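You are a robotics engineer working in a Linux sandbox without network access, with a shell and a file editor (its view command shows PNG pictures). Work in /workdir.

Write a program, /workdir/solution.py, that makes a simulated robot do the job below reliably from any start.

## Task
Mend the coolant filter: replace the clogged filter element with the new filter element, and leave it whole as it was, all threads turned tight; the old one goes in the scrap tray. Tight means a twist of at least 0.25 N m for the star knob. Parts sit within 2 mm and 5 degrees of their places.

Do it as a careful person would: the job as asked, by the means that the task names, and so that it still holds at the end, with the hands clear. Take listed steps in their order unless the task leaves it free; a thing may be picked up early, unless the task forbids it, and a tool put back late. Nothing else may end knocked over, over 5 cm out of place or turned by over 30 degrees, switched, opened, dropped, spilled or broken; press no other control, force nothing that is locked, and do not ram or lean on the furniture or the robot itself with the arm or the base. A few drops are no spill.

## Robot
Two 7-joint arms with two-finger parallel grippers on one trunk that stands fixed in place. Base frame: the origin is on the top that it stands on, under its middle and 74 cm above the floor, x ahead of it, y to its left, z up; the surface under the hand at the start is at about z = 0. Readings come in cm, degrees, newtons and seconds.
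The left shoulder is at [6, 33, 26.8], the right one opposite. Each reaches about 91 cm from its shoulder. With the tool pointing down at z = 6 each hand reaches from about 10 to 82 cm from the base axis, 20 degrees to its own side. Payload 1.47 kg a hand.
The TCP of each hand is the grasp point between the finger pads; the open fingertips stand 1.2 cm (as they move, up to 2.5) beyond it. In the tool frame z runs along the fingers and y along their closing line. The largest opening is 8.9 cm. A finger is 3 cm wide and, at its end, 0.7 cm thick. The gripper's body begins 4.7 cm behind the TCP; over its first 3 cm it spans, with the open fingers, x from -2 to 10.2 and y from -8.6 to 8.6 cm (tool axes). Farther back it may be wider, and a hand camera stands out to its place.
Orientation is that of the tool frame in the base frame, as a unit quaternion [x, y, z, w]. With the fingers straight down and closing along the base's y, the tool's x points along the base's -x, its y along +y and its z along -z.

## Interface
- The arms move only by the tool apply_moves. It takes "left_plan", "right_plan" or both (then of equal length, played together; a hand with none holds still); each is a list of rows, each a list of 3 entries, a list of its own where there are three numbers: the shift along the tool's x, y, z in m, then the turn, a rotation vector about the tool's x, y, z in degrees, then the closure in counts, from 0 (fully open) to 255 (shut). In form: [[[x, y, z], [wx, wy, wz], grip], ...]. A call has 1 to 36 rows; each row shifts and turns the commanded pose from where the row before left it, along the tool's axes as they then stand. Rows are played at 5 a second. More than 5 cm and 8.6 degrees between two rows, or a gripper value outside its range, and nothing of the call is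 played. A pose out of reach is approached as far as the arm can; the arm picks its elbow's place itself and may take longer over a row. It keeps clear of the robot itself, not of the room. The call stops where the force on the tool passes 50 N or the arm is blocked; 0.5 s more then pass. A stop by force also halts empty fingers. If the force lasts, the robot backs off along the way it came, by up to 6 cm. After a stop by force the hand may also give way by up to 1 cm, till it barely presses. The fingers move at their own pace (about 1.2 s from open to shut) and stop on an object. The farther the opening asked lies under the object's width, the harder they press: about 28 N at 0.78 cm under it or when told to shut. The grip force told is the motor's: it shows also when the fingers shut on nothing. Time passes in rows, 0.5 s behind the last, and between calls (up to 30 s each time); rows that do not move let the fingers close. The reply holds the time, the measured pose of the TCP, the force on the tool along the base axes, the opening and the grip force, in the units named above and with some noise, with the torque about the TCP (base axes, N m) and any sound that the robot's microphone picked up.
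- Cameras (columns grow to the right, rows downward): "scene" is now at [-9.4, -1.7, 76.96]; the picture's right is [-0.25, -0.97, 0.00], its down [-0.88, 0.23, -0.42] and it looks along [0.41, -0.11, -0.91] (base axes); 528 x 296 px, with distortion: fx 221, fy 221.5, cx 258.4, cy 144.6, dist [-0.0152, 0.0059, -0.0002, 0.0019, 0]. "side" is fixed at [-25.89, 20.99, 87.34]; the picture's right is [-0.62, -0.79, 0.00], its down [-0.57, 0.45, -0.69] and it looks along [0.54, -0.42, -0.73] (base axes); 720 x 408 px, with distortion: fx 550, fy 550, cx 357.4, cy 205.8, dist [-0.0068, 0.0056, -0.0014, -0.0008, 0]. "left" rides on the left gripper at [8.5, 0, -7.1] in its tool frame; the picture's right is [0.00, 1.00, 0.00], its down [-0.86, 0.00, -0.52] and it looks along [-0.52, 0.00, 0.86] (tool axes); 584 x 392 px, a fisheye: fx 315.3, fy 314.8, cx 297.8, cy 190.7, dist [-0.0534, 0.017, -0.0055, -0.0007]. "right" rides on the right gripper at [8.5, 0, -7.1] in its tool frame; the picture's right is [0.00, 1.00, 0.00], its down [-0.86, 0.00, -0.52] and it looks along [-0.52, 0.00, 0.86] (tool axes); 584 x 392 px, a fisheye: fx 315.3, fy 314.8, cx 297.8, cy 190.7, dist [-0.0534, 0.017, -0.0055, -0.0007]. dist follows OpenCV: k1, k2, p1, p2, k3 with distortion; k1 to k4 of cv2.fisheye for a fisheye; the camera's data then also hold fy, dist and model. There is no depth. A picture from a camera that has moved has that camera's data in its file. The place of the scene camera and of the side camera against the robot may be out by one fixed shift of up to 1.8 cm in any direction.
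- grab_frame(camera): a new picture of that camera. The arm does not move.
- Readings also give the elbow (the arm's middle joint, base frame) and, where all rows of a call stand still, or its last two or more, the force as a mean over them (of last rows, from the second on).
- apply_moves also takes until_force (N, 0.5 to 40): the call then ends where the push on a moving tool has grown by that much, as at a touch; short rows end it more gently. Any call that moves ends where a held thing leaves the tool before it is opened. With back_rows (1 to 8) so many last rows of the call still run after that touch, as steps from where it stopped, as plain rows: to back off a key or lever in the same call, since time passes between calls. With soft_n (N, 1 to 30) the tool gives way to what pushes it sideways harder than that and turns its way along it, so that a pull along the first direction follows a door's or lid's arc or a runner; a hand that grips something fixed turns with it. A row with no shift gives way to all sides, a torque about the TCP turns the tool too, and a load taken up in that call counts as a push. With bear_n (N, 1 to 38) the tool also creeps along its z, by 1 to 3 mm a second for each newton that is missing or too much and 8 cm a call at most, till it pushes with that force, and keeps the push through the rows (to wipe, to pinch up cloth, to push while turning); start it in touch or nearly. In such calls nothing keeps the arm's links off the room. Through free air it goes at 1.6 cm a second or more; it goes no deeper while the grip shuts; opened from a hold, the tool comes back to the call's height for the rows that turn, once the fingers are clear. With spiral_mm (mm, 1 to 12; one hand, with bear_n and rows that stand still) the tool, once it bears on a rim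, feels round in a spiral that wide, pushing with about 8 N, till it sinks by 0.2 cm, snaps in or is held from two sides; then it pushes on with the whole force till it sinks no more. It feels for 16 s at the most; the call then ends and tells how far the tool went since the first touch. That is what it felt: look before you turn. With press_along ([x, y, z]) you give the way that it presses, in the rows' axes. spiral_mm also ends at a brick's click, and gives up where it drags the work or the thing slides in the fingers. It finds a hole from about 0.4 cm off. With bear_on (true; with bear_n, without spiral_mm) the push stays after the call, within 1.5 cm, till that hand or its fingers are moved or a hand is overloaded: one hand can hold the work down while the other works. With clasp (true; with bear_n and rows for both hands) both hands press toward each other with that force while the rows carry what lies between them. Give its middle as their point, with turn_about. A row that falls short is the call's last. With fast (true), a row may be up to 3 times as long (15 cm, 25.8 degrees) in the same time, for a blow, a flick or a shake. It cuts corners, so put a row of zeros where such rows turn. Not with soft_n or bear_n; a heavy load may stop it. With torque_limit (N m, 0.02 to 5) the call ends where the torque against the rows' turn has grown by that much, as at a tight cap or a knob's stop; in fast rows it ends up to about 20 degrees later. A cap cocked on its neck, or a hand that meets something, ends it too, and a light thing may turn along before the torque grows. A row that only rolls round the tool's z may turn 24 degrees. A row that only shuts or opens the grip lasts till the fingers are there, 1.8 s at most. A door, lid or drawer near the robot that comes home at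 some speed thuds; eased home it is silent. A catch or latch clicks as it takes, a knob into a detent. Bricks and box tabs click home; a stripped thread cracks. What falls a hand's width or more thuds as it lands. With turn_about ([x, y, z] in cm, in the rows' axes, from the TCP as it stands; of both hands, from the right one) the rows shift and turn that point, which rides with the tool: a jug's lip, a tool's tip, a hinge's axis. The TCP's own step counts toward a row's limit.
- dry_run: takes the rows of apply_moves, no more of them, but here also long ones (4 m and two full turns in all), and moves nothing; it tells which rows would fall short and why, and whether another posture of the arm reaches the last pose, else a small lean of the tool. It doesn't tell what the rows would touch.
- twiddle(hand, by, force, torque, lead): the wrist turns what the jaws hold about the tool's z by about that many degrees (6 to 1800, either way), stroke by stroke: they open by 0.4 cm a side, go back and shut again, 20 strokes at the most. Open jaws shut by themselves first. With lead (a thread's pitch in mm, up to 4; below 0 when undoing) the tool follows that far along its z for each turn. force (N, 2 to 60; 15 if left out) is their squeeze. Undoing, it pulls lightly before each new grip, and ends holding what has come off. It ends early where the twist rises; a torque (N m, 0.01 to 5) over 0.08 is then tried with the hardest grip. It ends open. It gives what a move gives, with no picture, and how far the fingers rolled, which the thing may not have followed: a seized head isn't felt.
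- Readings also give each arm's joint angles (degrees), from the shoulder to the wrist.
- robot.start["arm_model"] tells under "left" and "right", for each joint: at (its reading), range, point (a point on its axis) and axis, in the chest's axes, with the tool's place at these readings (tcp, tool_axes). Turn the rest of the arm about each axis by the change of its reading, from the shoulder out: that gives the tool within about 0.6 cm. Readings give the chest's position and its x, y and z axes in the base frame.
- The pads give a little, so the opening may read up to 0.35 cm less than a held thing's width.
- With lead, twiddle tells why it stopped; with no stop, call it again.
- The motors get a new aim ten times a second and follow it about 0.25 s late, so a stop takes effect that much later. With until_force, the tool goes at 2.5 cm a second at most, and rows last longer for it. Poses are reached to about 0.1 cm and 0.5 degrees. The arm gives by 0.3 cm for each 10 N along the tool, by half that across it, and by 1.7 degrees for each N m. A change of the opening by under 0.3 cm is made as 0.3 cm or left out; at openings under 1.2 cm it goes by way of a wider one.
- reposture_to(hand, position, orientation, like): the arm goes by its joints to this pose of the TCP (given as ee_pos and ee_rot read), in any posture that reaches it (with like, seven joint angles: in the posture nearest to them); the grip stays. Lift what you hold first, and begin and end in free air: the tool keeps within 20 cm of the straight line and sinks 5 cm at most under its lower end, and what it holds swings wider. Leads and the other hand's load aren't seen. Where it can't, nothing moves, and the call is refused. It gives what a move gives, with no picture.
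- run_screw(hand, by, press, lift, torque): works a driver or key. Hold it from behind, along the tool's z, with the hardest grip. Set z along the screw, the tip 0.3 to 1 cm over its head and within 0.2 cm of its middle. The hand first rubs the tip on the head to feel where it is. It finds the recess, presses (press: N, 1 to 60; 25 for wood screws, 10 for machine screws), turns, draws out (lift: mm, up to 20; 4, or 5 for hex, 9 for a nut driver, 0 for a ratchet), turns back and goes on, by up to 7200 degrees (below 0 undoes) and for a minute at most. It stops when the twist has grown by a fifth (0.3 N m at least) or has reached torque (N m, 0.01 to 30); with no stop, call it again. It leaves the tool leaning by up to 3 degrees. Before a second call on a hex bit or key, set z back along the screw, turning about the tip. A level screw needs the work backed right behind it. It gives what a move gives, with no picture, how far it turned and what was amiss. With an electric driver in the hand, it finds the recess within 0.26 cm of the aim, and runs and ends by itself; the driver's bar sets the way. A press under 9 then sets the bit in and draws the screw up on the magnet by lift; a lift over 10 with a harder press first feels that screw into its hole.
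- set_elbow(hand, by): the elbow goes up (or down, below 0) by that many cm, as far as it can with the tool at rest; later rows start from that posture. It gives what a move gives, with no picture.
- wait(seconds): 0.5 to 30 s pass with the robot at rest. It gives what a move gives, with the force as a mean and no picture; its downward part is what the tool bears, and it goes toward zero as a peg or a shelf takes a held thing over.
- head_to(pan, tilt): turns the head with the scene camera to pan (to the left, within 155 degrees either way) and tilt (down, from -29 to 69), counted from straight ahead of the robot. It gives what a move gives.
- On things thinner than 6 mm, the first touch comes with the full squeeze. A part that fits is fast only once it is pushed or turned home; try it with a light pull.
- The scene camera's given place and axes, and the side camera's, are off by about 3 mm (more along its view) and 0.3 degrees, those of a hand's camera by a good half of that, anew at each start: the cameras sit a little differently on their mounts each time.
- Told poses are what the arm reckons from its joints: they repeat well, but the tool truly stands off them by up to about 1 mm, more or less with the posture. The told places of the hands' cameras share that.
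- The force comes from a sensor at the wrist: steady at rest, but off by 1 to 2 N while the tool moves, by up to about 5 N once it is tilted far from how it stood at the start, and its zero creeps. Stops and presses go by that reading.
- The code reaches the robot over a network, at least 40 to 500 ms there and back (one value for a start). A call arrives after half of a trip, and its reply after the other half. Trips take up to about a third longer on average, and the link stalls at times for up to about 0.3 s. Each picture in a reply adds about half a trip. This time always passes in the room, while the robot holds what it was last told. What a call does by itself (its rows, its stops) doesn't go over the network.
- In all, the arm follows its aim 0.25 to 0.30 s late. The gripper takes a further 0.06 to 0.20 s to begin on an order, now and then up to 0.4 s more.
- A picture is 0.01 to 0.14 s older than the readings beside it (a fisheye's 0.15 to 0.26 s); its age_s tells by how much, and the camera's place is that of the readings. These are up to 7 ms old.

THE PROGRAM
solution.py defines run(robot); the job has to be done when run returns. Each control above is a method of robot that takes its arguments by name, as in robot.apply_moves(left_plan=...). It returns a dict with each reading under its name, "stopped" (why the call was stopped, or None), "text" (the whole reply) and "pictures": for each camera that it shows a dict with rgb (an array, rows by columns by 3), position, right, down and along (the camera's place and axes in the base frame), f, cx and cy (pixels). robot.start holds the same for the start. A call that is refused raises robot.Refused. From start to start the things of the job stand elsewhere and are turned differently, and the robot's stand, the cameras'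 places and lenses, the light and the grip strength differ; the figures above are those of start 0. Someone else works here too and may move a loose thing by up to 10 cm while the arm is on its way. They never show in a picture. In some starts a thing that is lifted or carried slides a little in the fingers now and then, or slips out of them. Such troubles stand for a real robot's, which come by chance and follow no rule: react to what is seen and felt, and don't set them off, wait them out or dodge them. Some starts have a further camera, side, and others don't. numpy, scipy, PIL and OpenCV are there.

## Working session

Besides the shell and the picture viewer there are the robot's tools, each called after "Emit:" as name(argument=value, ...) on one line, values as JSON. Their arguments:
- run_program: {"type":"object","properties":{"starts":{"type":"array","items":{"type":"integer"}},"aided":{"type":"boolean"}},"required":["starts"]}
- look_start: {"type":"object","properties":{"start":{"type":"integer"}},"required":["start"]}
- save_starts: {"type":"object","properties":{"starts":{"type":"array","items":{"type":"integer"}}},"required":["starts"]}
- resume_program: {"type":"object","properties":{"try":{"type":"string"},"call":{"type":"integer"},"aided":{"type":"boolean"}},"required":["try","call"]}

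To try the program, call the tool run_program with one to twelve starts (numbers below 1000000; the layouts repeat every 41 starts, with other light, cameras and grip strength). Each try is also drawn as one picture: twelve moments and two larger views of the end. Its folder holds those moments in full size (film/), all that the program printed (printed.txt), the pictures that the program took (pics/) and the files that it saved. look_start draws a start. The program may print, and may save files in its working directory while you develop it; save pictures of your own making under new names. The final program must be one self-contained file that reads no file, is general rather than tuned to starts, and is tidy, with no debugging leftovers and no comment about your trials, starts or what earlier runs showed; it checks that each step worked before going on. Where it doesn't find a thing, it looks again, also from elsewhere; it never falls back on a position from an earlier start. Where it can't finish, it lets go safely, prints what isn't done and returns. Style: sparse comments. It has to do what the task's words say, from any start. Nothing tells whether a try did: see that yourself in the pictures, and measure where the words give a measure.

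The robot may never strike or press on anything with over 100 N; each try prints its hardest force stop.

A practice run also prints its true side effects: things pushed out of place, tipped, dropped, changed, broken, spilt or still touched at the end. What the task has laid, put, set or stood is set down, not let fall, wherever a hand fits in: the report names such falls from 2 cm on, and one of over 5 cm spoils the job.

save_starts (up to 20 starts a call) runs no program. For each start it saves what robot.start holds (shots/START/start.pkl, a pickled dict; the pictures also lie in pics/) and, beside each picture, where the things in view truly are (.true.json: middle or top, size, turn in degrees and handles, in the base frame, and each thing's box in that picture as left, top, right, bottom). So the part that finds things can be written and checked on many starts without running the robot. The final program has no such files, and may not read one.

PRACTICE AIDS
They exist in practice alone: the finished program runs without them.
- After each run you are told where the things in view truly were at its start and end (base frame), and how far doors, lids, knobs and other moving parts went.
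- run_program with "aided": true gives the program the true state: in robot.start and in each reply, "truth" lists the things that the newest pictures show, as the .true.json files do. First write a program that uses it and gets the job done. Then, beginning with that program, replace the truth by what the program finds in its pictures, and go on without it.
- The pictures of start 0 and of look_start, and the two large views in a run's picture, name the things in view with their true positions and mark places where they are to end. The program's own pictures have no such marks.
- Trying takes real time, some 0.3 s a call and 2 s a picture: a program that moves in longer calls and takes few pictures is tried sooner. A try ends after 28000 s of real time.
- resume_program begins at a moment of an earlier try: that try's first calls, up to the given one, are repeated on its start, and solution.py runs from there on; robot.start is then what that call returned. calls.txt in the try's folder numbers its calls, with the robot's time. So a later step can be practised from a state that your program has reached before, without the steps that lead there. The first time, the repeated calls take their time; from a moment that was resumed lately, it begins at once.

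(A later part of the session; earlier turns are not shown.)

```bash
cd /workdir && sed -n 1,420p src/d_job.py
```

```text
@lru_cache(maxsize=None)
def hand_points(width):
    """Points that fill the hand and the wrist, in the tool frame."""
    boxes = finger_boxes(width) + (((-3, 3), (0, 5.5), (-17, -7.7)), ((-4, 4), (0, 4), (-33, -17)),
                                   ((6.7, 10.2), (0, 1.8), (-9.5, -4.8)), ((3, 7), (0, 0), (-14, -9.5)),
                                   ((-6, -3), (0, 2.5), (-16, -9)))
    grids = [np.meshgrid(*(np.linspace(a, b, int(np.ceil((b - a) / (2.1 if box[2][0] > -10 else 4))) + 1) for a, b in box))
             for box in boxes]
    points = np.vstack([np.stack(grid, -1).reshape(-1, 3) for grid in grids])
    return np.vstack([points, points * [1, -1, 1]])


class Space:
    """Where nothing stands: a point is free if a camera has seen the bench through it or under it."""
    LEVELS = np.array([0, 3.5, 7, 11, 16, 22])
    TALLEST = 28

    def __init__(self):
        self.cells = plane_grid((25, 0), 100, 1.0, 0)
        self.free = np.zeros((len(self.LEVELS),) + self.cells.shape[:2], bool)
        self.free[1:] = (self.cells[..., 0] < 14) & (abs(self.cells[..., 1]) < 42)      # the robot's own place
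        self.room = None

    def distance(self, point):
        return np.linalg.norm((self.cells - point)[..., :2], axis=-1)

    def add_view(self, view):
        bench = cv2.erode(view.maps['bench' if view.eye[2] > 35 else 'bare'] * view.clear, np.ones((3, 3)))
        distance = self.distance(view.eye)
        for k, z in enumerate(self.LEVELS):
            self.free[k:] |= (distance < 2 * (view.eye[2] - z)) & (view.sample(bench, view.project(self.cells + z * UP)) > 0.7)
        self.room = None

    def exempt(self, middle, radius, level):
        """Leave out a thing that is known."""
        self.free[level:] |= self.distance(middle) < radius
        self.room = None

    def extent(self, sign):
        """How far out to this side the bench has been seen beside the robot; a wall may stand there."""
        seen = cv2.erode(self.free[0].astype(np.uint8), np.ones((3, 3))) > 0
        return 1 + np.max(sign * self.cells[seen & (self.cells[..., 0] < 35)][:, 1], initial=0)

    def clearance(self):
        """For each level the distance from each cell to the nearest thing, below zero inside it."""
        if self.room is None:
            disc = cv2.getStructuringElement(cv2.MORPH_ELLIPSE, (9, 9))
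            masks = [self.free[0].astype(np.uint8)]
            masks += [cv2.morphologyEx(free.astype(np.uint8), cv2.MORPH_OPEN, disc) for free in self.free[1:]]
            self.room = np.array([cv2.distanceTransform(m, cv2.DIST_L2, 5) - cv2.distanceTransform(1 - m, cv2.DIST_L2, 5)
                                  for m in masks])
        return self.room

    def clash(self, points):
        i, j = np.clip(np.round(points - self.cells[0, 0]).astype(int), 0, len(self.cells) - 1).T[:2]
        level = np.maximum(np.searchsorted(self.LEVELS, points[:, 2] - 0.5) - 1, 0)
        depth = np.maximum(np.where(level, 1.5, 0.5) - self.clearance()[level, i, j], 0)
        weight = np.where(points[:, 2] > self.TALLEST, 0.02, np.array([0.5, 0.8, 1.5, 2, 2, 2])[level])
        return np.max(weight * depth) + 0.01 * np.sum(weight * depth)


def slant(axis):
    """Angle of an axis in the tool frame, from straight up the fingers toward the camera."""
    return np.degrees(np.arctan2(axis[0], -axis[2]))


# ---------------------------------------------------------------- the job

LEAN_RANGE = -30, 60
TWISTS = range(-135, 136, 15)
STROKE = 5 * LOBE
SNUG, TIGHT = 0.2, 0.4      # N m
ELBOW_GAP = 14


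class Missing(Exception):
    """A thing is nowhere to be seen."""


@dataclass
class Move:
    """A pose to work at, the pose to come to it from, and how bad a choice it is."""
    cost: float
    pos: np.ndarray
    rot: Rotation
    hover: np.ndarray
    gap: float
    width: float = 0.0
    way: list = None

    def is_like(self, other):
        return np.linalg.norm(self.pos - other.pos) < 2 and (self.rot * other.rot.inv()).magnitude() < 0.4


@dataclass
class Load:
    part: Part
    width: float
    pose: Pose              # in the tool frame, as it is believed to be
    taken: Pose             # in the tool frame, as it was taken
    seen: Pose              # in the tool frame, as the camera then showed it
    sure: bool = True

    def is_square(self):
        """Whether it sits well enough in the fingers to go onto the rod."""
        held, taken = (pose.at(self.part.hold) for pose in (self.pose, self.taken))
        return self.sure and abs(slant(self.pose.axis)) < 6 and abs(held[0]) < 0.5 and held[2] - taken[2] < self.part.height / 4 + 0.15


class Job:
    def __init__(self, robot):
        self.robot = robot
        self.arms = [Arm(robot, side) for side in ('left', 'right')]
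        self.arm = self.axis = self.tray = self.load = None
        self.base = []
        self.where, self.unsure = {}, set()
        self.spoilt_spots, self.spoilt_moves = [], []
        self.space = Space()
        self.tight = False

    # ---- what stands where

    def look(self):
        side = self.arm.side
        view = View(self.robot.grab_frame(camera=side)['pictures'][side], self.arm)
        self.space.add_view(view)
        return view

    def look_past_load(self, view=None):
        view = view or self.look()
        if self.load:
            view.hide(hull_points(self.load.part, self.load.pose, 0.3))
        return view

    def is_on_rod(self, pose):
        return apart(pose.foot, self.axis) < 1 and pose.tilt < 10

    def note(self, part, pose):
        self.where[part] = pose
        self.unsure.discard(part)
        middle = pose.at(part.height / 2)
        if self.floors(middle) == {0.0}:
            self.space.exempt(middle, part.radius + 1, 0)

    def things(self, but=None):
        """The filter, the tray and the parts that are known."""
        things = [Block(self.axis, ROD_TOP, 0.6)] + self.base + [self.tray] * (self.tray is not None)
        for part, pose in self.where.items():
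            if part is not but and not (self.load and self.load.part is part):
                top, middle = hull_points(part, pose)[:, 2].max(), pose.at(part.height / 2)
                lying = Block(middle, top, 0, (part.height / 2, part.radius), heading(pose.axis))
                things.append(lying if part.tall and pose.tilt > 30 else Block(middle, top, part.radius))
        return things

    def body(self):
        return [Block(np.zeros(3), 80, 5)] + [Block(arm.base, 35, 6) for arm in self.arms]

    def strain(self, pos, rot):
        """How badly the arm would be stretched or folded, or its elbow stand out or be dragged round."""
        arm = self.arm
        wrist = arm.wrist(pos, rot)
        fold = np.clip(apart(self.axis, arm.base), 33, 38) - WRIST_OFFSET - np.hypot(*wrist[:2])
        drag = rot.apply(UP) @ toward(heading(wrist) + 90)
        return 2 * max(np.linalg.norm(wrist) - REACH, 0) + 0.25 * max(fold, 0) + 16 * drag ** 2 \
            + 2.5 * max(arm.overhang(pos, rot) + 5 * abs(drag), 0)

    def clash(self, poses, gap, but=None):
        """How badly the arm would meet things at these poses; the robot keeps clear of itself anyway."""
        points = np.vstack([pos + rot.apply(hand_points(round(gap, 1))) for pos, rot in poses])
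        depths = np.array([thing.depth(points) for thing in self.things(but)])
        return self.space.clash(points) + 30 * max(-points[:, 2].min(), 0) + max(self.strain(*pose) for pose in poses) \
            + np.sum(2 * depths ** 2 + 30 * np.maximum(depths - 0.8, 0)) + sum(0.6 * b.depth(points) for b in self.body())

    def ways(self, pos, rot):
        """Routes to the pose, the clearest first."""
        arm, hang = self.arm, 2.6
        if apart(pos, arm.pos) < 1.5 and (rot * arm.rot.inv()).magnitude() < 0.1:
            return [[(pos, rot)]]
        if self.load:
            hull = hull_points(self.load.part, self.load.pose)
            askew = abs(slant(self.load.pose.axis)) > 10
            hang = max(hang, np.linalg.norm(hull, axis=1).max() if askew else hull[:, 2].max())
        heights = max(thing.top for thing in self.things()) + 1 + hang, Space.TALLEST + hang
        ways = [arm.route(pos, rot, height, twist) for height in heights for twist in ('during', 'before', 'after')]
        costs = [self.clash(way[:-1] or way, arm.width) + 0.4 * i for i, way in enumerate(ways)]
        return [ways[i] for i in np.argsort(costs)]

    def travel(self, pos, rot):
        self.arm.raise_elbow()
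        way = next(filter(self.arm.can_follow, self.ways(pos, rot)), None)
        if way is None:
            raise Trouble('the arm finds no way')
        self.arm.follow(way)

    def choose(self, moves, but=None, tries=40, limit=np.inf):
        """The best of the moves that the arm can make, or None."""
        self.arm.raise_elbow()
        for move in moves:
            move.cost += self.clash([(move.pos, move.rot), (move.hover, move.rot)], move.gap, but)
            move.cost += 10 * sum(move.is_like(other) for other in self.spoilt_moves)
        for _ in range(tries):
            move = min(moves, key=lambda m: m.cost, default=None)
            if move is None or move.cost >= limit:
                return None
            move.way = self.ways(move.hover, move.rot)[0]
            if self.arm.can_follow(move.way + [(move.pos, move.rot)]):
                return move
            for other in moves:
                other.cost += 0.5 * move.is_like(other)
            move.cost = np.inf
        return None

    def survey(self, centre, height, twists=(-120, 0, 120)):
        """Views all round from above a place, or from as near it as the arm works well."""
        arm, views = self.arm, []
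        reach = apart(self.axis, arm.base)
        centre = arm.base + np.clip(apart(centre, arm.base), min(reach, 42), max(reach, 56)) * toward(arm.bearing(centre))
        places = [at_height(centre + share * (self.axis - centre), height) for share in (0, 0.4, 1)]
        for twist in sorted(twists, key=lambda t: t * -np.sign(arm.twist + 0.01)):
            moves = [Move(apart(p, centre) / 4, p, attitude(arm.bearing(p) + twist), p, arm.width) for p in places]
            move = self.choose(moves)
            if move and arm.attempt(move.way):
                views.append(self.look_past_load())
        return views

    def lookouts(self, first):
        ring = [self.axis + 18 * toward(self.arm.bearing(self.axis) + a) for a in (90, -90, 0, 180)]
        return [first] + [p for p in [self.axis] + ring if apart(p, first) > 8]

    # ---- finding the filter

    def choose_arm(self, place):
        arm, idle = self.arms if apart(place, self.arms[0].base) < 64 else self.arms[::-1]
        if arm is not self.arm:
            idle.reposture(idle.base + (54 * toward(-135) if idle.side == 'right' else 40 * toward(0)) + 40 * UP, 0)
            arm.reposture(at_height(place, 36), 120 * np.sign(arm.twist + 0.01))
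            self.arm = arm

    def filter_guesses(self):
        arms = {arm.side: arm for arm in self.arms}
        views = [View(picture, arms.get(name)) for name, picture in self.robot.start['pictures'].items()]
        left, right = self.arms
        gaze = 30 * toward(self.robot.start['head pan, tilt'][0])
        stations = [arm.base + 42 * toward(a) for arm, a in ((left, left.bearing(gaze)), (left, -20), (right, -20))]
        for station in [None] + stations:
            if station is not None:
                self.axis = station
                self.choose_arm(station)
                views = self.survey(station, 38)
            found = search(FILTER, views, np.array([30.0, 0, 0]), 75, floor=FILTER.seat, count=8)
            yield from (pose for score, pose in found[:2] if score > 0.3)

    def find_filter(self):
        """Find the rod, and with the same views the error of the hand's camera."""
        for guess in self.filter_guesses():
            if not any(22 < apart(guess.foot, arm.base) < 66 for arm in self.arms):
                continue
            self.axis = at_height(guess.foot, 0)
            self.choose_arm(self.axis)
            views = self.survey(self.axis, 34)
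            found = search(FILTER, views, self.axis, 10, floor=FILTER.seat)
            if not found or found[0][0] < 0.45:
                continue
            pose = found[0][1]
            self.axis = at_height(pose.foot, 0)
            self.space.exempt(self.axis, 8.5, 1)
            close = views + self.survey(self.axis, 22)
            for reaches in ((10, 8, 6, 4), (3, 3, 2, 2)):
                pose, quality = settle(FILTER, close, pose, (1, 1, 0.01), (0.01, 0.01), calibrate=self.arm, reaches=reaches)
            pose, quality = refine(FILTER, close, pose, (1, 1, 0.01), (0.01, 0.01, 15), self.arm, (3, 2, 2))
            if quality > 0.45:
                self.axis = at_height(pose.foot, 0)
                self.where = {p: standing(at_height(self.axis, p.seat)) for p in (OLD, RETAINER, BOWL, COLLAR, KNOB)}
                self.base = find_base(close, self.axis)
                self.arm.elbow_room = max(self.space.extent(self.arm.sign) - abs(self.arm.shoulder[1]) - ELBOW_GAP, 0)
                return views
            self.arm.camera_error = np.zeros(6)
        raise Missing('the filter')

    # ---- finding the loose things

    def seek_tray(self, views):
        for centre in self.lookouts(self.tray.middle if self.tray else self.axis):
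            tray = find_tray(views, self.axis, 55) if views else None
            if tray:
                self.tray = tray
                return self.space.exempt(tray.middle, 9, 1)
            views = self.survey(centre, 32)
        raise Missing('the scrap tray')

    def floors(self, place):
        """Heights of what a thing may lie on there."""
        under = [(TRAY_FLOOR, self.tray)] * (self.tray is not None) + [(block.top, block) for block in self.base[:2]]
        return {0.0} | {z for z, thing in under if thing.distance(place) < 0.8}

    def candidates(self, part, views, centre, radius):
        regions = [(0.0, centre, radius), (TRAY_FLOOR, self.tray.middle, 8), (PLATE_TOP, self.axis, 8), (BLOCK_TOP, self.axis, 5.5)]
        found = []
        for floor, middle, extent in regions[:3 if part.tall else 4]:
            if radius < 10:
                middle, extent = centre, radius * (floor in self.floors(centre))
            if extent:
                found += [f for f in search(part, views, middle, extent, part.rests, floor, 8 if extent > 10 else 4)
                          if floor in self.floors(f[1].at(part.height / 2))]
        others = [Block(pose.at(p.height / 2), 0, p.radius) for p, pose in self.where.items()
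                  if p is not part and p not in self.unsure and not self.is_on_rod(pose)]
        others += [Block(self.axis, 0, 3 + part.radius if part.tall else 2.2)] + self.body()
        return sorted((f for f in found if f[0] > 0.25 and all(b.distance(f[1].at(part.height / 2)) > 0 for b in others)),
                      key=lambda f: -f[0])

    def on_rod(self, part, views):
        """The part's pose if it is on the rod, at whatever height."""
        poses = [standing(at_height(self.axis, z)) for z in np.arange(part.seat, min(part.seat + 4.5, ROD_TOP + 0.2), 0.25)]
        score, guess = max(((likeness(part, views, p), p) for p in poses), key=lambda f: f[0])
        for play, tilt in ((0.04, 0.01), (0.25, 3)):
            pose, quality = settle(part, views, guess, (play, play, 0.4), (tilt, tilt))
            if score > 0.4 and quality > 0.4:
                return standing(at_height(self.axis, pose.foot[2] if pose.foot[2] > part.seat + 0.35 else part.seat))
        return None

    @staticmethod
    def measure(part, views, guess):
        level = guess.level
        doubts = ((0.5, 0.5, 0.02), (0.01, 0.01)) if level else ((0.25, 0.25, 0.25), (5, 5))
        pose, quality = settle(part, views, guess, *doubts)
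        score = likeness(part, views, pose)
        good = score > 0.4 and quality > 0.35 and level == pose.level
        return good * (score + 0.5 * quality), pose

    def inspect(self, part, place, far_views):
        """Look at a place closely from up to three sides; how sure it is that the part is there, and its pose."""
        views, yaws = [], []
        for _ in range(3):
            moves = []
            for twist in TWISTS[::2]:
                yaw = self.arm.bearing(place) + twist
                if all(abs(wrap(yaw - other)) > 75 for other in yaws):
                    for away in (-10, -5, 1, 7, 13):
                        pos = at_height(place + away * toward(yaw), 20)
                        cost = abs(away - 0.7 * part.height) / 4 + abs(twist - self.arm.twist) / 200 - abs(twist) / 150
                        moves.append(Move(cost, pos, attitude(yaw), pos, self.arm.width))
            move = self.choose(moves, tries=6, limit=4.5)
            if move is None or not self.arm.attempt(move.way):
                break
            views.append(self.look())
            yaws.append(heading(move.rot.apply([1, 0, 0])))
        views += far_views * (len(views) < 2)
        fits = [self.measure(part, views, pose) for _, pose in self.candidates(part, views, place, 4)[:5]]
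        return max(fits, key=lambda f: f[0], default=(0, None))

    def seek(self, part):
        """Look for a part, first where it was last, then all over the bench."""
        self.arm.grip(MAX_OPEN)
        last = self.where[part].at(part.height / 2) if part in self.where else self.axis
        tried, best = [], (0, None)
        for centre in self.lookouts(last):
            views = self.survey(centre, 30)
            pose = self.on_rod(part, views) if views and apart(centre, self.axis) < 12 else None
            if pose:
                return self.note(part, pose)
            found = [(score, guess.at(part.height / 2)) for score, guess in self.candidates(part, views, centre, 45)]
            places = []
            for _, place in sorted(found, key=lambda f: apart(f[1], last) / 150 - f[0]):
                if all(apart(place, other) > 3 for other in tried + places):
                    places.append(place)
            for place in places[:2]:
                tried.append(place)
                best = max(best, self.inspect(part, place, views), key=lambda f: f[0])
                if best[0] > 0.9:
                    return self.note(part, best[1])
        if best[0] < 0.65:
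            raise Missing(f'the {part.name}')
        self.note(part, best[1])

    def confirm(self, part):
        """Measure the part from where the hand is; False if it is not as and about where it should be."""
        views, known = [self.look()], self.where[part]
        if self.is_on_rod(known):
            pose = self.on_rod(part, views)
        else:
            if known.level:
                floor = known.foot[2] - part.sag(known.tilt)
                found = search(part, views, known.foot, 3, (180 * round(known.tilt / 180),), floor)
                known = found[0][1] if found else known
            score, pose = self.measure(part, views, known)
            middle = pose.at(part.height / 2)
            sight = middle - views[0].eye
            pose = Pose(pose.foot + sight * (known.at(part.height / 2) - middle)[2] / sight[2], pose.rot) if score else None
        if pose is None:
            self.unsure.add(part)
        else:
            self.note(part, pose)
        return pose is not None

    # ---- taking hold

    def grasps(self, part, pose):
        bearing, tilt = self.arm.bearing(pose.foot), pose.tilt
        if self.is_on_rod(pose):
            ways = [(-STROKE / 2 if part is KNOB else 0, 0, 0, 0)]
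        elif pose.level:
            ways = product(TWISTS, [0], [0, 15, -15, 30, -30, 45, 60], [0] if part.tall else [0, -0.7, 0.7])
        else:
            ways = product(wrap(heading(pose.axis) - bearing + np.array([0, 180])), [0, -18, 18],
                           [-32, -20, 0, 15, 30, 45, 60] + [lean for lean in (tilt, -tilt) if -33 < lean < 60],
                           np.array([0, -0.7, 0.7]) * (1 + part.tall))
        floor = pose.foot[2] - part.sag(tilt)
        for twist, skew, lean, offset in ways:
            rot = attitude(bearing + twist + skew, lean)
            side, fingers = rot.apply([1, 0, 0]), rot.apply(UP)
            askew = slant(attitude(bearing + twist, lean).inv().apply(pose.axis))
            if abs(askew) < 3:
                pos, gap, width = pose.at(part.hold + PAD), part.gap, part.width
            else:
                point = pose.at(part.height / 2)
                if part.tall and pose.level:
                    point = at_height(point, floor + part.hold)
                pos, width = point - fingers, 2 * part.radius - 0.05
                gap = min(max(part.gap, width + 1.6 + abs(skew) / 18), MAX_OPEN)
```

```bash
cd /workdir && sed -n 420,820p src/d_job.py
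```

```text
                gap = min(max(part.gap, width + 1.6 + abs(skew) / 18), MAX_OPEN)
            pos = pos + offset * toward(bearing + twist)
            short = floor + 0.1 - (pos[2] + finger_reach(width) * fingers[2] - 1.5 * abs(side[2]))
            if short > 0 and abs(askew) >= 3 and lean:
                slide = min(1.0, short / abs(side[2]))
                pos, short = pos + slide * np.sign(lean) * side, short - slide * abs(side[2])
            pos = pos + max(short, 0) * fingers / fingers[2]
            cost = abs(twist) / 100 + abs(lean) / 30 + abs(skew) / 3 + 4 * bool(offset) + 3 * (abs(askew) >= 3) \
                + abs(askew) / 15 + abs(askew - np.clip(askew, *LEAN_RANGE)) / 3
            hover = pos - 5.5 * fingers
            hover[2] = max(hover[2], (ROD_TOP + 4) * self.is_on_rod(pose))
            if abs(twist + skew) < 165 and not (offset and abs(lean) > 20):
                yield Move(cost, pos, rot, hover, gap, width)

    def grasp(self, part):
        arm = self.arm
        for _ in range(4):
            if part in self.unsure or part not in self.where:
                self.seek(part)
            planned = self.where[part]
            move = self.choose(list(self.grasps(part, planned)), part, limit=150)
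            if move is None:
                self.unsure.add(part)
                raise Trouble(f'the {part.name} is out of reach')
            arm.grip(move.gap)
            arm.follow(move.way)
            if self.confirm(part):
                shift = self.where[part].at(part.height / 2) - planned.at(part.height / 2)
                if np.linalg.norm(shift) < 0.8:
                    break
        else:
            raise Trouble(f'the {part.name} is not where it seemed to be')

        pos, fingers = move.pos + shift, move.rot.apply(UP)
        if self.is_on_rod(planned):
            arm.raise_elbow()
        arm.follow([(move.hover + shift, move.rot)])
        touched = arm.feel(pos, move.rot, 5.5)
        if touched and np.linalg.norm(arm.pos - pos) > 0.4:
            self.spoilt_moves.append(move)
            self.let_be(part, move.gap, 'the fingers met something')
        if touched:
            pos = pos + ((arm.pos - pos) @ fingers - 0.25) * fingers
        arm.trim(pos, move.rot)
        arm.grip(0)
        if abs(arm.width - move.width) > 0.35:
            self.let_be(part, move.gap, 'the fingers did not close on it')
        self.note_load(part, self.where[part], move.gap)

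    def let_be(self, part, gap, why):
        self.release(gap)
        self.confirm(part)
        raise Trouble(f'{part.name}: {why}')

    def note_load(self, part, pose, gap):
        taken = Pose(self.arm.pos, self.arm.rot).inv() * pose
        along = slant(taken.axis)
        rot = Rotation.from_euler('y', 180 - along, degrees=True)
        taken = Pose(taken.at(part.height / 2) * [1, 0, 1] - rot.apply(part.height / 2 * UP), rot)
        seen, quality = self.in_hand(part, self.look(), taken)
        if quality > 0.4 and np.linalg.norm(seen.at(part.height / 2) - taken.at(part.height / 2)) > 0.7:
            self.let_be(part, gap, 'it sits badly in the fingers')
        if part is KNOB:
            taken.foot[1] = np.clip(seen.at(part.hold)[1], -0.12, 0.12)
        self.load = Load(part, self.arm.width, taken, taken, seen if quality > 0.3 else taken)

    @staticmethod
    def in_hand(part, view, guess):
        """The held part's pose in the tool frame, and how well it fits."""
        doubts = (0.3, 0.1, 0.3), (0.7, 5)
        pose, quality = settle(part, [view], view.tool * guess, *doubts)
        if quality > 0.55 and not part.tall:
            return view.tool.inv() * pose, quality
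        patch = Patch(view, part, (view.tool * guess).at(part.height / 2), 0.5 * part.radius + 1.2, 56)
        pivot = guess.at(part.hold)
        slid = [view.tool * Pose(pivot + turn.apply(guess.foot - pivot) + [x, 0, z], turn * guess.rot)
                for turn in Rotation.from_euler('y', np.arange(-24, 25, 8)[:, None], degrees=True)
                for x in (-0.6, -0.3, 0, 0.3, 0.6) for z in (-0.3, 0, 0.3, 0.6, 0.9, 1.3)]
        starts = sorted(slid, key=lambda p: -patch.score(p)[0])[:4]
        starts += [view.tool * Pose(guess.foot + z * UP, guess.rot) for z in (0.4, 0.8)]
        other, other_quality = max((settle(part, [view], start, *doubts) for start in starts), key=lambda f: f[1])
        if other_quality > quality + 0.08:
            pose, quality = other, other_quality
        return view.tool.inv() * pose, quality

    def holding(self):
        return self.load is not None and self.arm.width > 0.6

    def check_load(self):
        """Allow for a slide in the fingers; gives the view of what lies beyond the load."""
        load = self.load
        if not self.holding():
            raise Trouble(f'the {load.part.name} slipped out')
        view = self.look()
        seen, quality = self.in_hand(load.part, view, load.seen)
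        middle = load.part.height / 2
        shift = (seen.at(middle) - load.seen.at(middle)) * [1, 0, 1]
        sight = unit(seen.at(middle) - (view.tool.inv() * standing(view.eye)).foot)
        turn = wrap(slant(seen.axis) - slant(load.seen.axis))
        load.sure = quality > 0.3 and abs(self.arm.width - load.width) < 0.3
        load.pose = load.taken
        if load.sure and (np.linalg.norm(shift - 0.7 * (shift @ sight) * sight) > 0.22 or abs(turn) > 4):
            rot = Rotation.from_euler('y', -turn * (abs(turn) > 2), degrees=True) * load.taken.rot
            load.pose = Pose(load.taken.at(middle) + shift - rot.apply(middle * UP), rot)
        return self.look_past_load(view)

    def lift(self):
        arm, part = self.arm, self.load.part
        pose = Pose(arm.pos, arm.rot) * self.load.pose
        if self.is_on_rod(pose):
            arm.follow([(arm.pos + max(ROD_TOP + 1 - pose.foot[2], 0.5) * UP, arm.rot)], step=1.5)
        else:
            arm.follow([(arm.pos - 4 * arm.rot.apply(UP), arm.rot)], step=2.0)

    def release(self, gap):
        arm = self.arm
        arm.grip(gap)
        self.load = None
        goal = arm.pos - 5.5 * arm.rot.apply(UP)
        if apart(arm.pos, self.axis) < 2:
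            goal[2] = max(goal[2], ROD_TOP + 4)
        arm.follow([(goal, arm.rot)], step=2.5)

    def take(self, part):
        self.grasp(part)
        if part is KNOB and self.is_on_rod(self.where[part]):
            self.unscrew()
        self.lift()

    # ---- setting down

    def free_spots(self, part):
        cells, distance = self.space.cells, self.space.distance
        room, wide_room = self.space.clearance()[[0, 3]]
        for thing in self.things(part) + self.body() + [Block(spot, 0, 2) for spot in self.spoilt_spots]:
            room = np.minimum(room, thing.distance(cells) - 3 * (thing.top > 7))
        reach = distance(self.arm.base)
        least = 48 if abs(slant(self.load.pose.axis)) > 20 else np.clip(apart(self.axis, self.arm.base), 33, 42)
        cost = 0.3 * distance(self.axis) + 2 * np.maximum(7 - room, 0) + 0.5 * np.maximum(14 - wide_room, 0) \
            + np.maximum(12 - cells[..., 0], 0) + 2 * np.maximum(reach - 56, 0) + 1.2 * np.maximum(least - reach, 0)
        if part.tall and part is not NEW:
            cost += 0.8 * np.maximum(20 - distance(self.where[NEW].foot), 0)
        cost[room < part.radius + 2] = np.inf
        for _ in range(6):
            best = np.unravel_index(cost.argmin(), cost.shape)
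            if np.isfinite(cost[best]):
                yield cost[best], cells[best]
                cost[distance(cells[best]) < 6] = np.inf

    def landings(self, places, leeway=(0,)):
        """Moves that set the load on one of the places, as nearly upright as the wrist allows."""
        part, held = self.load.part, self.load.pose
        askew = slant(held.axis)
        left_over = abs(askew - np.clip(askew, *LEAN_RANGE))
        rest = min([r for r in part.rests if r > left_over - 17] + [180])
        lean = np.clip(askew - np.sign(askew) * rest, *LEAN_RANGE)
        for cost, place in places:
            for twist in TWISTS:
                for extra in leeway:
                    rot = attitude(self.arm.bearing(place) + twist, lean + extra)
                    lowest = min(rot.apply(hull_points(part, held))[:, 2].min(),
                                 rot.apply(hand_points(round(self.arm.width, 1)))[:, 2].min())
                    pos = place - at_height(rot.apply(held.at(part.height / 2)), lowest)
                    yield Move(cost + abs(twist) / 100 + abs(extra) / 3, pos, rot, pos + 7 * UP, self.load.width + 2)

    def lower_onto(self, colour, places, leeway=(0,)):
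        """Set the load down on one of the places; False if that is not free and of this colour."""
        arm, part = self.arm, self.load.part
        move = self.choose(list(self.landings(places, leeway)), limit=200)
        if move is None:
            raise Trouble(f'no place for the {part.name} is in reach')
        place = min((p for _, p in places), key=lambda p: apart(p, move.pos + move.rot.apply(self.load.pose.at(part.height / 2))))
        arm.follow(move.way)
        planned = self.load.pose
        view = self.check_load()
        disc = plane_grid(place, part.radius + 1.5, 0.4, place[2])
        fit, clear = (m[np.linalg.norm(disc - place, axis=-1) < part.radius + 1.5] for m in view.plan_view([colour], disc))
        if clear.sum() > 8 and (fit > 0.4).sum() < 0.88 * (clear > 0.4).sum():
            self.spoilt_spots.append(place)
            return False
        if self.load.pose is not planned:
            move = min(self.landings([(0, place)], leeway), key=lambda m: (m.rot * move.rot.inv()).magnitude())
        arm.follow([(move.pos + (1.2 if self.load.sure else 3) * UP, move.rot)], step=2.5)
        if not arm.feel(move.pos - 1.2 * UP, move.rot, 4) and not arm.feel(move.pos - 2.5 * UP, move.rot, 4):
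            raise Trouble(f'the {part.name} did not touch down')
        if not self.holding():
            raise Trouble(f'the {part.name} slipped out')
        pose = Pose(arm.pos, arm.rot) * self.load.pose
        rest = min(part.rests, key=lambda r: abs(r - pose.tilt))
        self.where[part] = resting(part, at_height(pose.at(part.height / 2), place[2]), rest, heading(pose.axis))
        turned_up = abs(slant(self.load.pose.axis)) > 35 and rest == 0 and part is BOWL
        self.release(min(max(part.gap, self.load.width + 1.6), MAX_OPEN))
        if self.confirm(part) and turned_up:
            self.unsure.add(part)
        return True

    def set_down(self):
        for _ in range(4):
            if self.lower_onto('bench', list(self.free_spots(self.load.part))):
                return
        raise Trouble('there is no free place on the bench')

    def scrap(self):
        for _ in range(3):
            middle = self.tray.middle
            places = [(0, middle)] + [(2, middle + 2.2 * toward(a)) for a in range(0, 360, 60)]
            places = [(cost + max(22 - apart(p, self.arm.base), 0), p) for cost, p in places]
            if self.lower_onto('red', places, leeway=(0, -15, 15, -30)):
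                return
            self.seek_tray(self.survey(middle, 30))
        raise Trouble('the tray is not where it seemed to be')

    # ---- the rod and its thread

    def fit(self):
        arm, part = self.arm, self.load.part
        if not self.load.is_square():
            return self.set_down()
        yaw = arm.bearing(self.axis) + (3 * LOBE if part is KNOB else 0)
        hole = part.height if part is BOWL else 0

        def above(foot_height):
            rot = attitude(yaw, slant(self.load.pose.axis))
            return at_height(self.axis, foot_height + hole) - rot.apply(self.load.pose.at(hole)), rot

        self.travel(*above(ROD_TOP + 1.2))
        arm.raise_elbow()
        self.check_load()
        if not self.load.is_square():
            return self.set_down()
        arm.trim(*above(ROD_TOP + 0.5))
        pos, rot = above(part.seat)
        arm.feel(pos - 0.6 * UP, rot, 6)
        if part is KNOB:
            self.screw_on()
        else:
            for _ in range(3):
                if arm.pos[2] - pos[2] < 0.3 or not self.holding():
                    break
                arm.play(arm.still(10), bear_n=8, spiral_mm=4)
                arm.feel(at_height(arm.pos, pos[2] - 0.6), arm.rot, 6)
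            if not self.holding() or arm.pos[2] - pos[2] + part.seat > ROD_TOP - 0.4:
                raise Trouble(f'the {part.name} did not go onto the rod')
        self.where[part] = standing(at_height(self.axis, part.seat))
        self.release(part.gap)
        self.confirm(part)

    def is_loose(self):
        """Pull lightly at the knob."""
        arm = self.arm
        before = arm.pos[2]
        arm.play([[[0, 0, -0.0025], [0, 0, 0], arm.closure]] + arm.still(3))
        loose = arm.pos[2] - before > 0.16
        if not loose:
            arm.play([[[0, 0, 0.0025], [0, 0, 0], arm.closure]])
        return loose

    def new_grip(self, twist):
        """Let go of the knob and take it again near this twist, a whole number of lobes on."""
        arm = self.arm
        turn = LOBE * round((arm.twist - twist) / LOBE)
        arm.closure = counts(KNOB.gap)
        if not arm.play(arm.still(3) + arm.roll(turn, follow_thread=False) if turn else arm.still(3)):
            raise Trouble('the hand could not turn back round the knob')
        arm.grip(0)
        if abs(arm.width - KNOB.width) > 0.35:
            self.let_be(KNOB, KNOB.gap, 'it is not between the fingers')

    def unscrew(self):
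        arm, load, start = self.arm, self.load, self.arm.pos[2]
        self.load = None
        for stroke in range(16):
            if stroke:
                self.new_grip(-STROKE / 2)
            arm.play(arm.roll(-STROKE) + arm.still(2))
            if self.is_loose():
                risen = standing(self.where[KNOB].foot + (arm.pos[2] - start) * UP)
                self.load = load
                return self.note_load(KNOB, risen, KNOB.gap)
        self.let_be(KNOB, KNOB.gap, 'it does not come off')

    def screw_on(self):
        arm = self.arm
        arm.play(arm.roll(6 * LOBE, follow_thread=False) + arm.still(2), bear_n=5)
        arm.play([[[0, 0, -0.001], [0, 0, 0], arm.closure]] + arm.still(2))
        if not self.holding() or self.is_loose():
            raise Trouble('the knob did not take the thread')
        self.load = None
        self.where[KNOB] = standing(at_height(self.axis, KNOB.seat))
        self.tight = snug = False
        for _ in range(20):
            self.new_grip(STROKE / 2 * (0.3 if snug else 1))
            arm.play(arm.roll(70, step=2) if snug else arm.roll(STROKE), torque_limit=TIGHT if snug else SNUG)
            stiff = 'torque' in (arm.state['stopped'] or '')
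            if snug and stiff:
                self.tight = True
                return
            snug = stiff
        self.let_be(KNOB, KNOB.gap, 'it does not get tight')

    # ---- the steps

    def is_seated(self, part):
        pose = self.where[part]
        return self.is_on_rod(pose) and pose.foot[2] == part.seat and (part is not KNOB or self.tight)

    def is_aside(self, part):
        return apart(self.where[part].at(part.height / 2), self.axis) > 7

    def is_scrapped(self, part):
        return self.tray.distance(self.where[part].at(part.height / 2)) < -1

    def recover(self):
        """After a mishap: set down what is still held, or note that it is lost. True if it fell."""
        load = self.load
        if self.holding():
            self.lift()
            self.set_down()
        elif load:
            self.where[load.part] = standing(at_height(self.arm.pos, 0))
            self.unsure.add(load.part)
            self.load = None
            return True
        return False

    def step(self, part, put, done):
        fell = False
        for attempt in range(12):
            try:
                fell |= self.recover()
                if attempt % 4 == 3:
                    self.arm.reposture(at_height(self.axis, 36), 0)
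                if part in self.unsure or part not in self.where:
                    self.seek(part)
                    if done == self.is_scrapped:
                        self.seek_tray(self.survey(self.tray.middle, 30))
                fell &= done != self.is_aside and attempt < 6       # what has fallen into its place is set down anew
                if done(part) and not fell:
                    return
                self.take(part)
                put()
                fell = False
            except (Trouble, self.robot.Refused) as trouble:
                print(f'Trying again: {trouble}')
        raise Trouble(f'the {part.name} could not be brought to its place')

    def steps(self):
        yield 'find the filter, the tray and the new element', self.look_round
        for part in (KNOB, COLLAR, BOWL, RETAINER):
            yield f'take off the {part.name}', partial(self.step, part, self.set_down, self.is_aside)
        yield 'put the clogged element in the tray', partial(self.step, OLD, self.scrap, self.is_scrapped)
        for part in (NEW, RETAINER, BOWL, COLLAR, KNOB):
            yield f'fit the {part.name}', partial(self.step, part, self.fit, self.is_seated)
        yield 'check that the clogged element is in the tray', self.check_tray

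    def look_round(self):
        views = self.find_filter()
        self.seek_tray(views)
        found = [f for f in search(NEW, views, self.axis, 45, count=10) if f[0] > 0.47 and apart(f[1].foot, self.axis) > 4]
        if found:
            self.note(NEW, found[0][1])
        else:
            self.seek(NEW)

    def check_tray(self):
        views = self.survey(self.tray.middle, 26, twists=(0,))
        found = search(OLD, views, self.where[OLD].at(OLD.height / 2), 1.5, OLD.rests, TRAY_FLOOR)
        tray = find_tray(views, self.tray.middle, 12) if views else None
        if not found or found[0][0] < 0.35 or tray is None or apart(tray.middle, self.tray.middle) > 3:
            self.unsure.add(OLD)
            self.step(OLD, self.scrap, self.is_scrapped)

    def withdraw(self):
        if self.arm is None:
            return
        for _ in range(2):
            try:
                self.recover()
            except (Trouble, self.robot.Refused):
                pass
        if not self.holding():
            self.arm.grip(MAX_OPEN)
        self.arm.rise(30)


def run(robot):
    job = Job(robot)
    steps = list(job.steps())
    try:
        while steps:
            steps[0][1]()
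            steps.pop(0)
        print('The filter has its new element, and the knob is tight.')
    except (Trouble, Missing, robot.Refused) as problem:
        print(f'Stopped: {"cannot find " * isinstance(problem, Missing)}{problem}')
        print('Not done: ' + '; '.join(name for name, _ in steps))
    job.withdraw()
```

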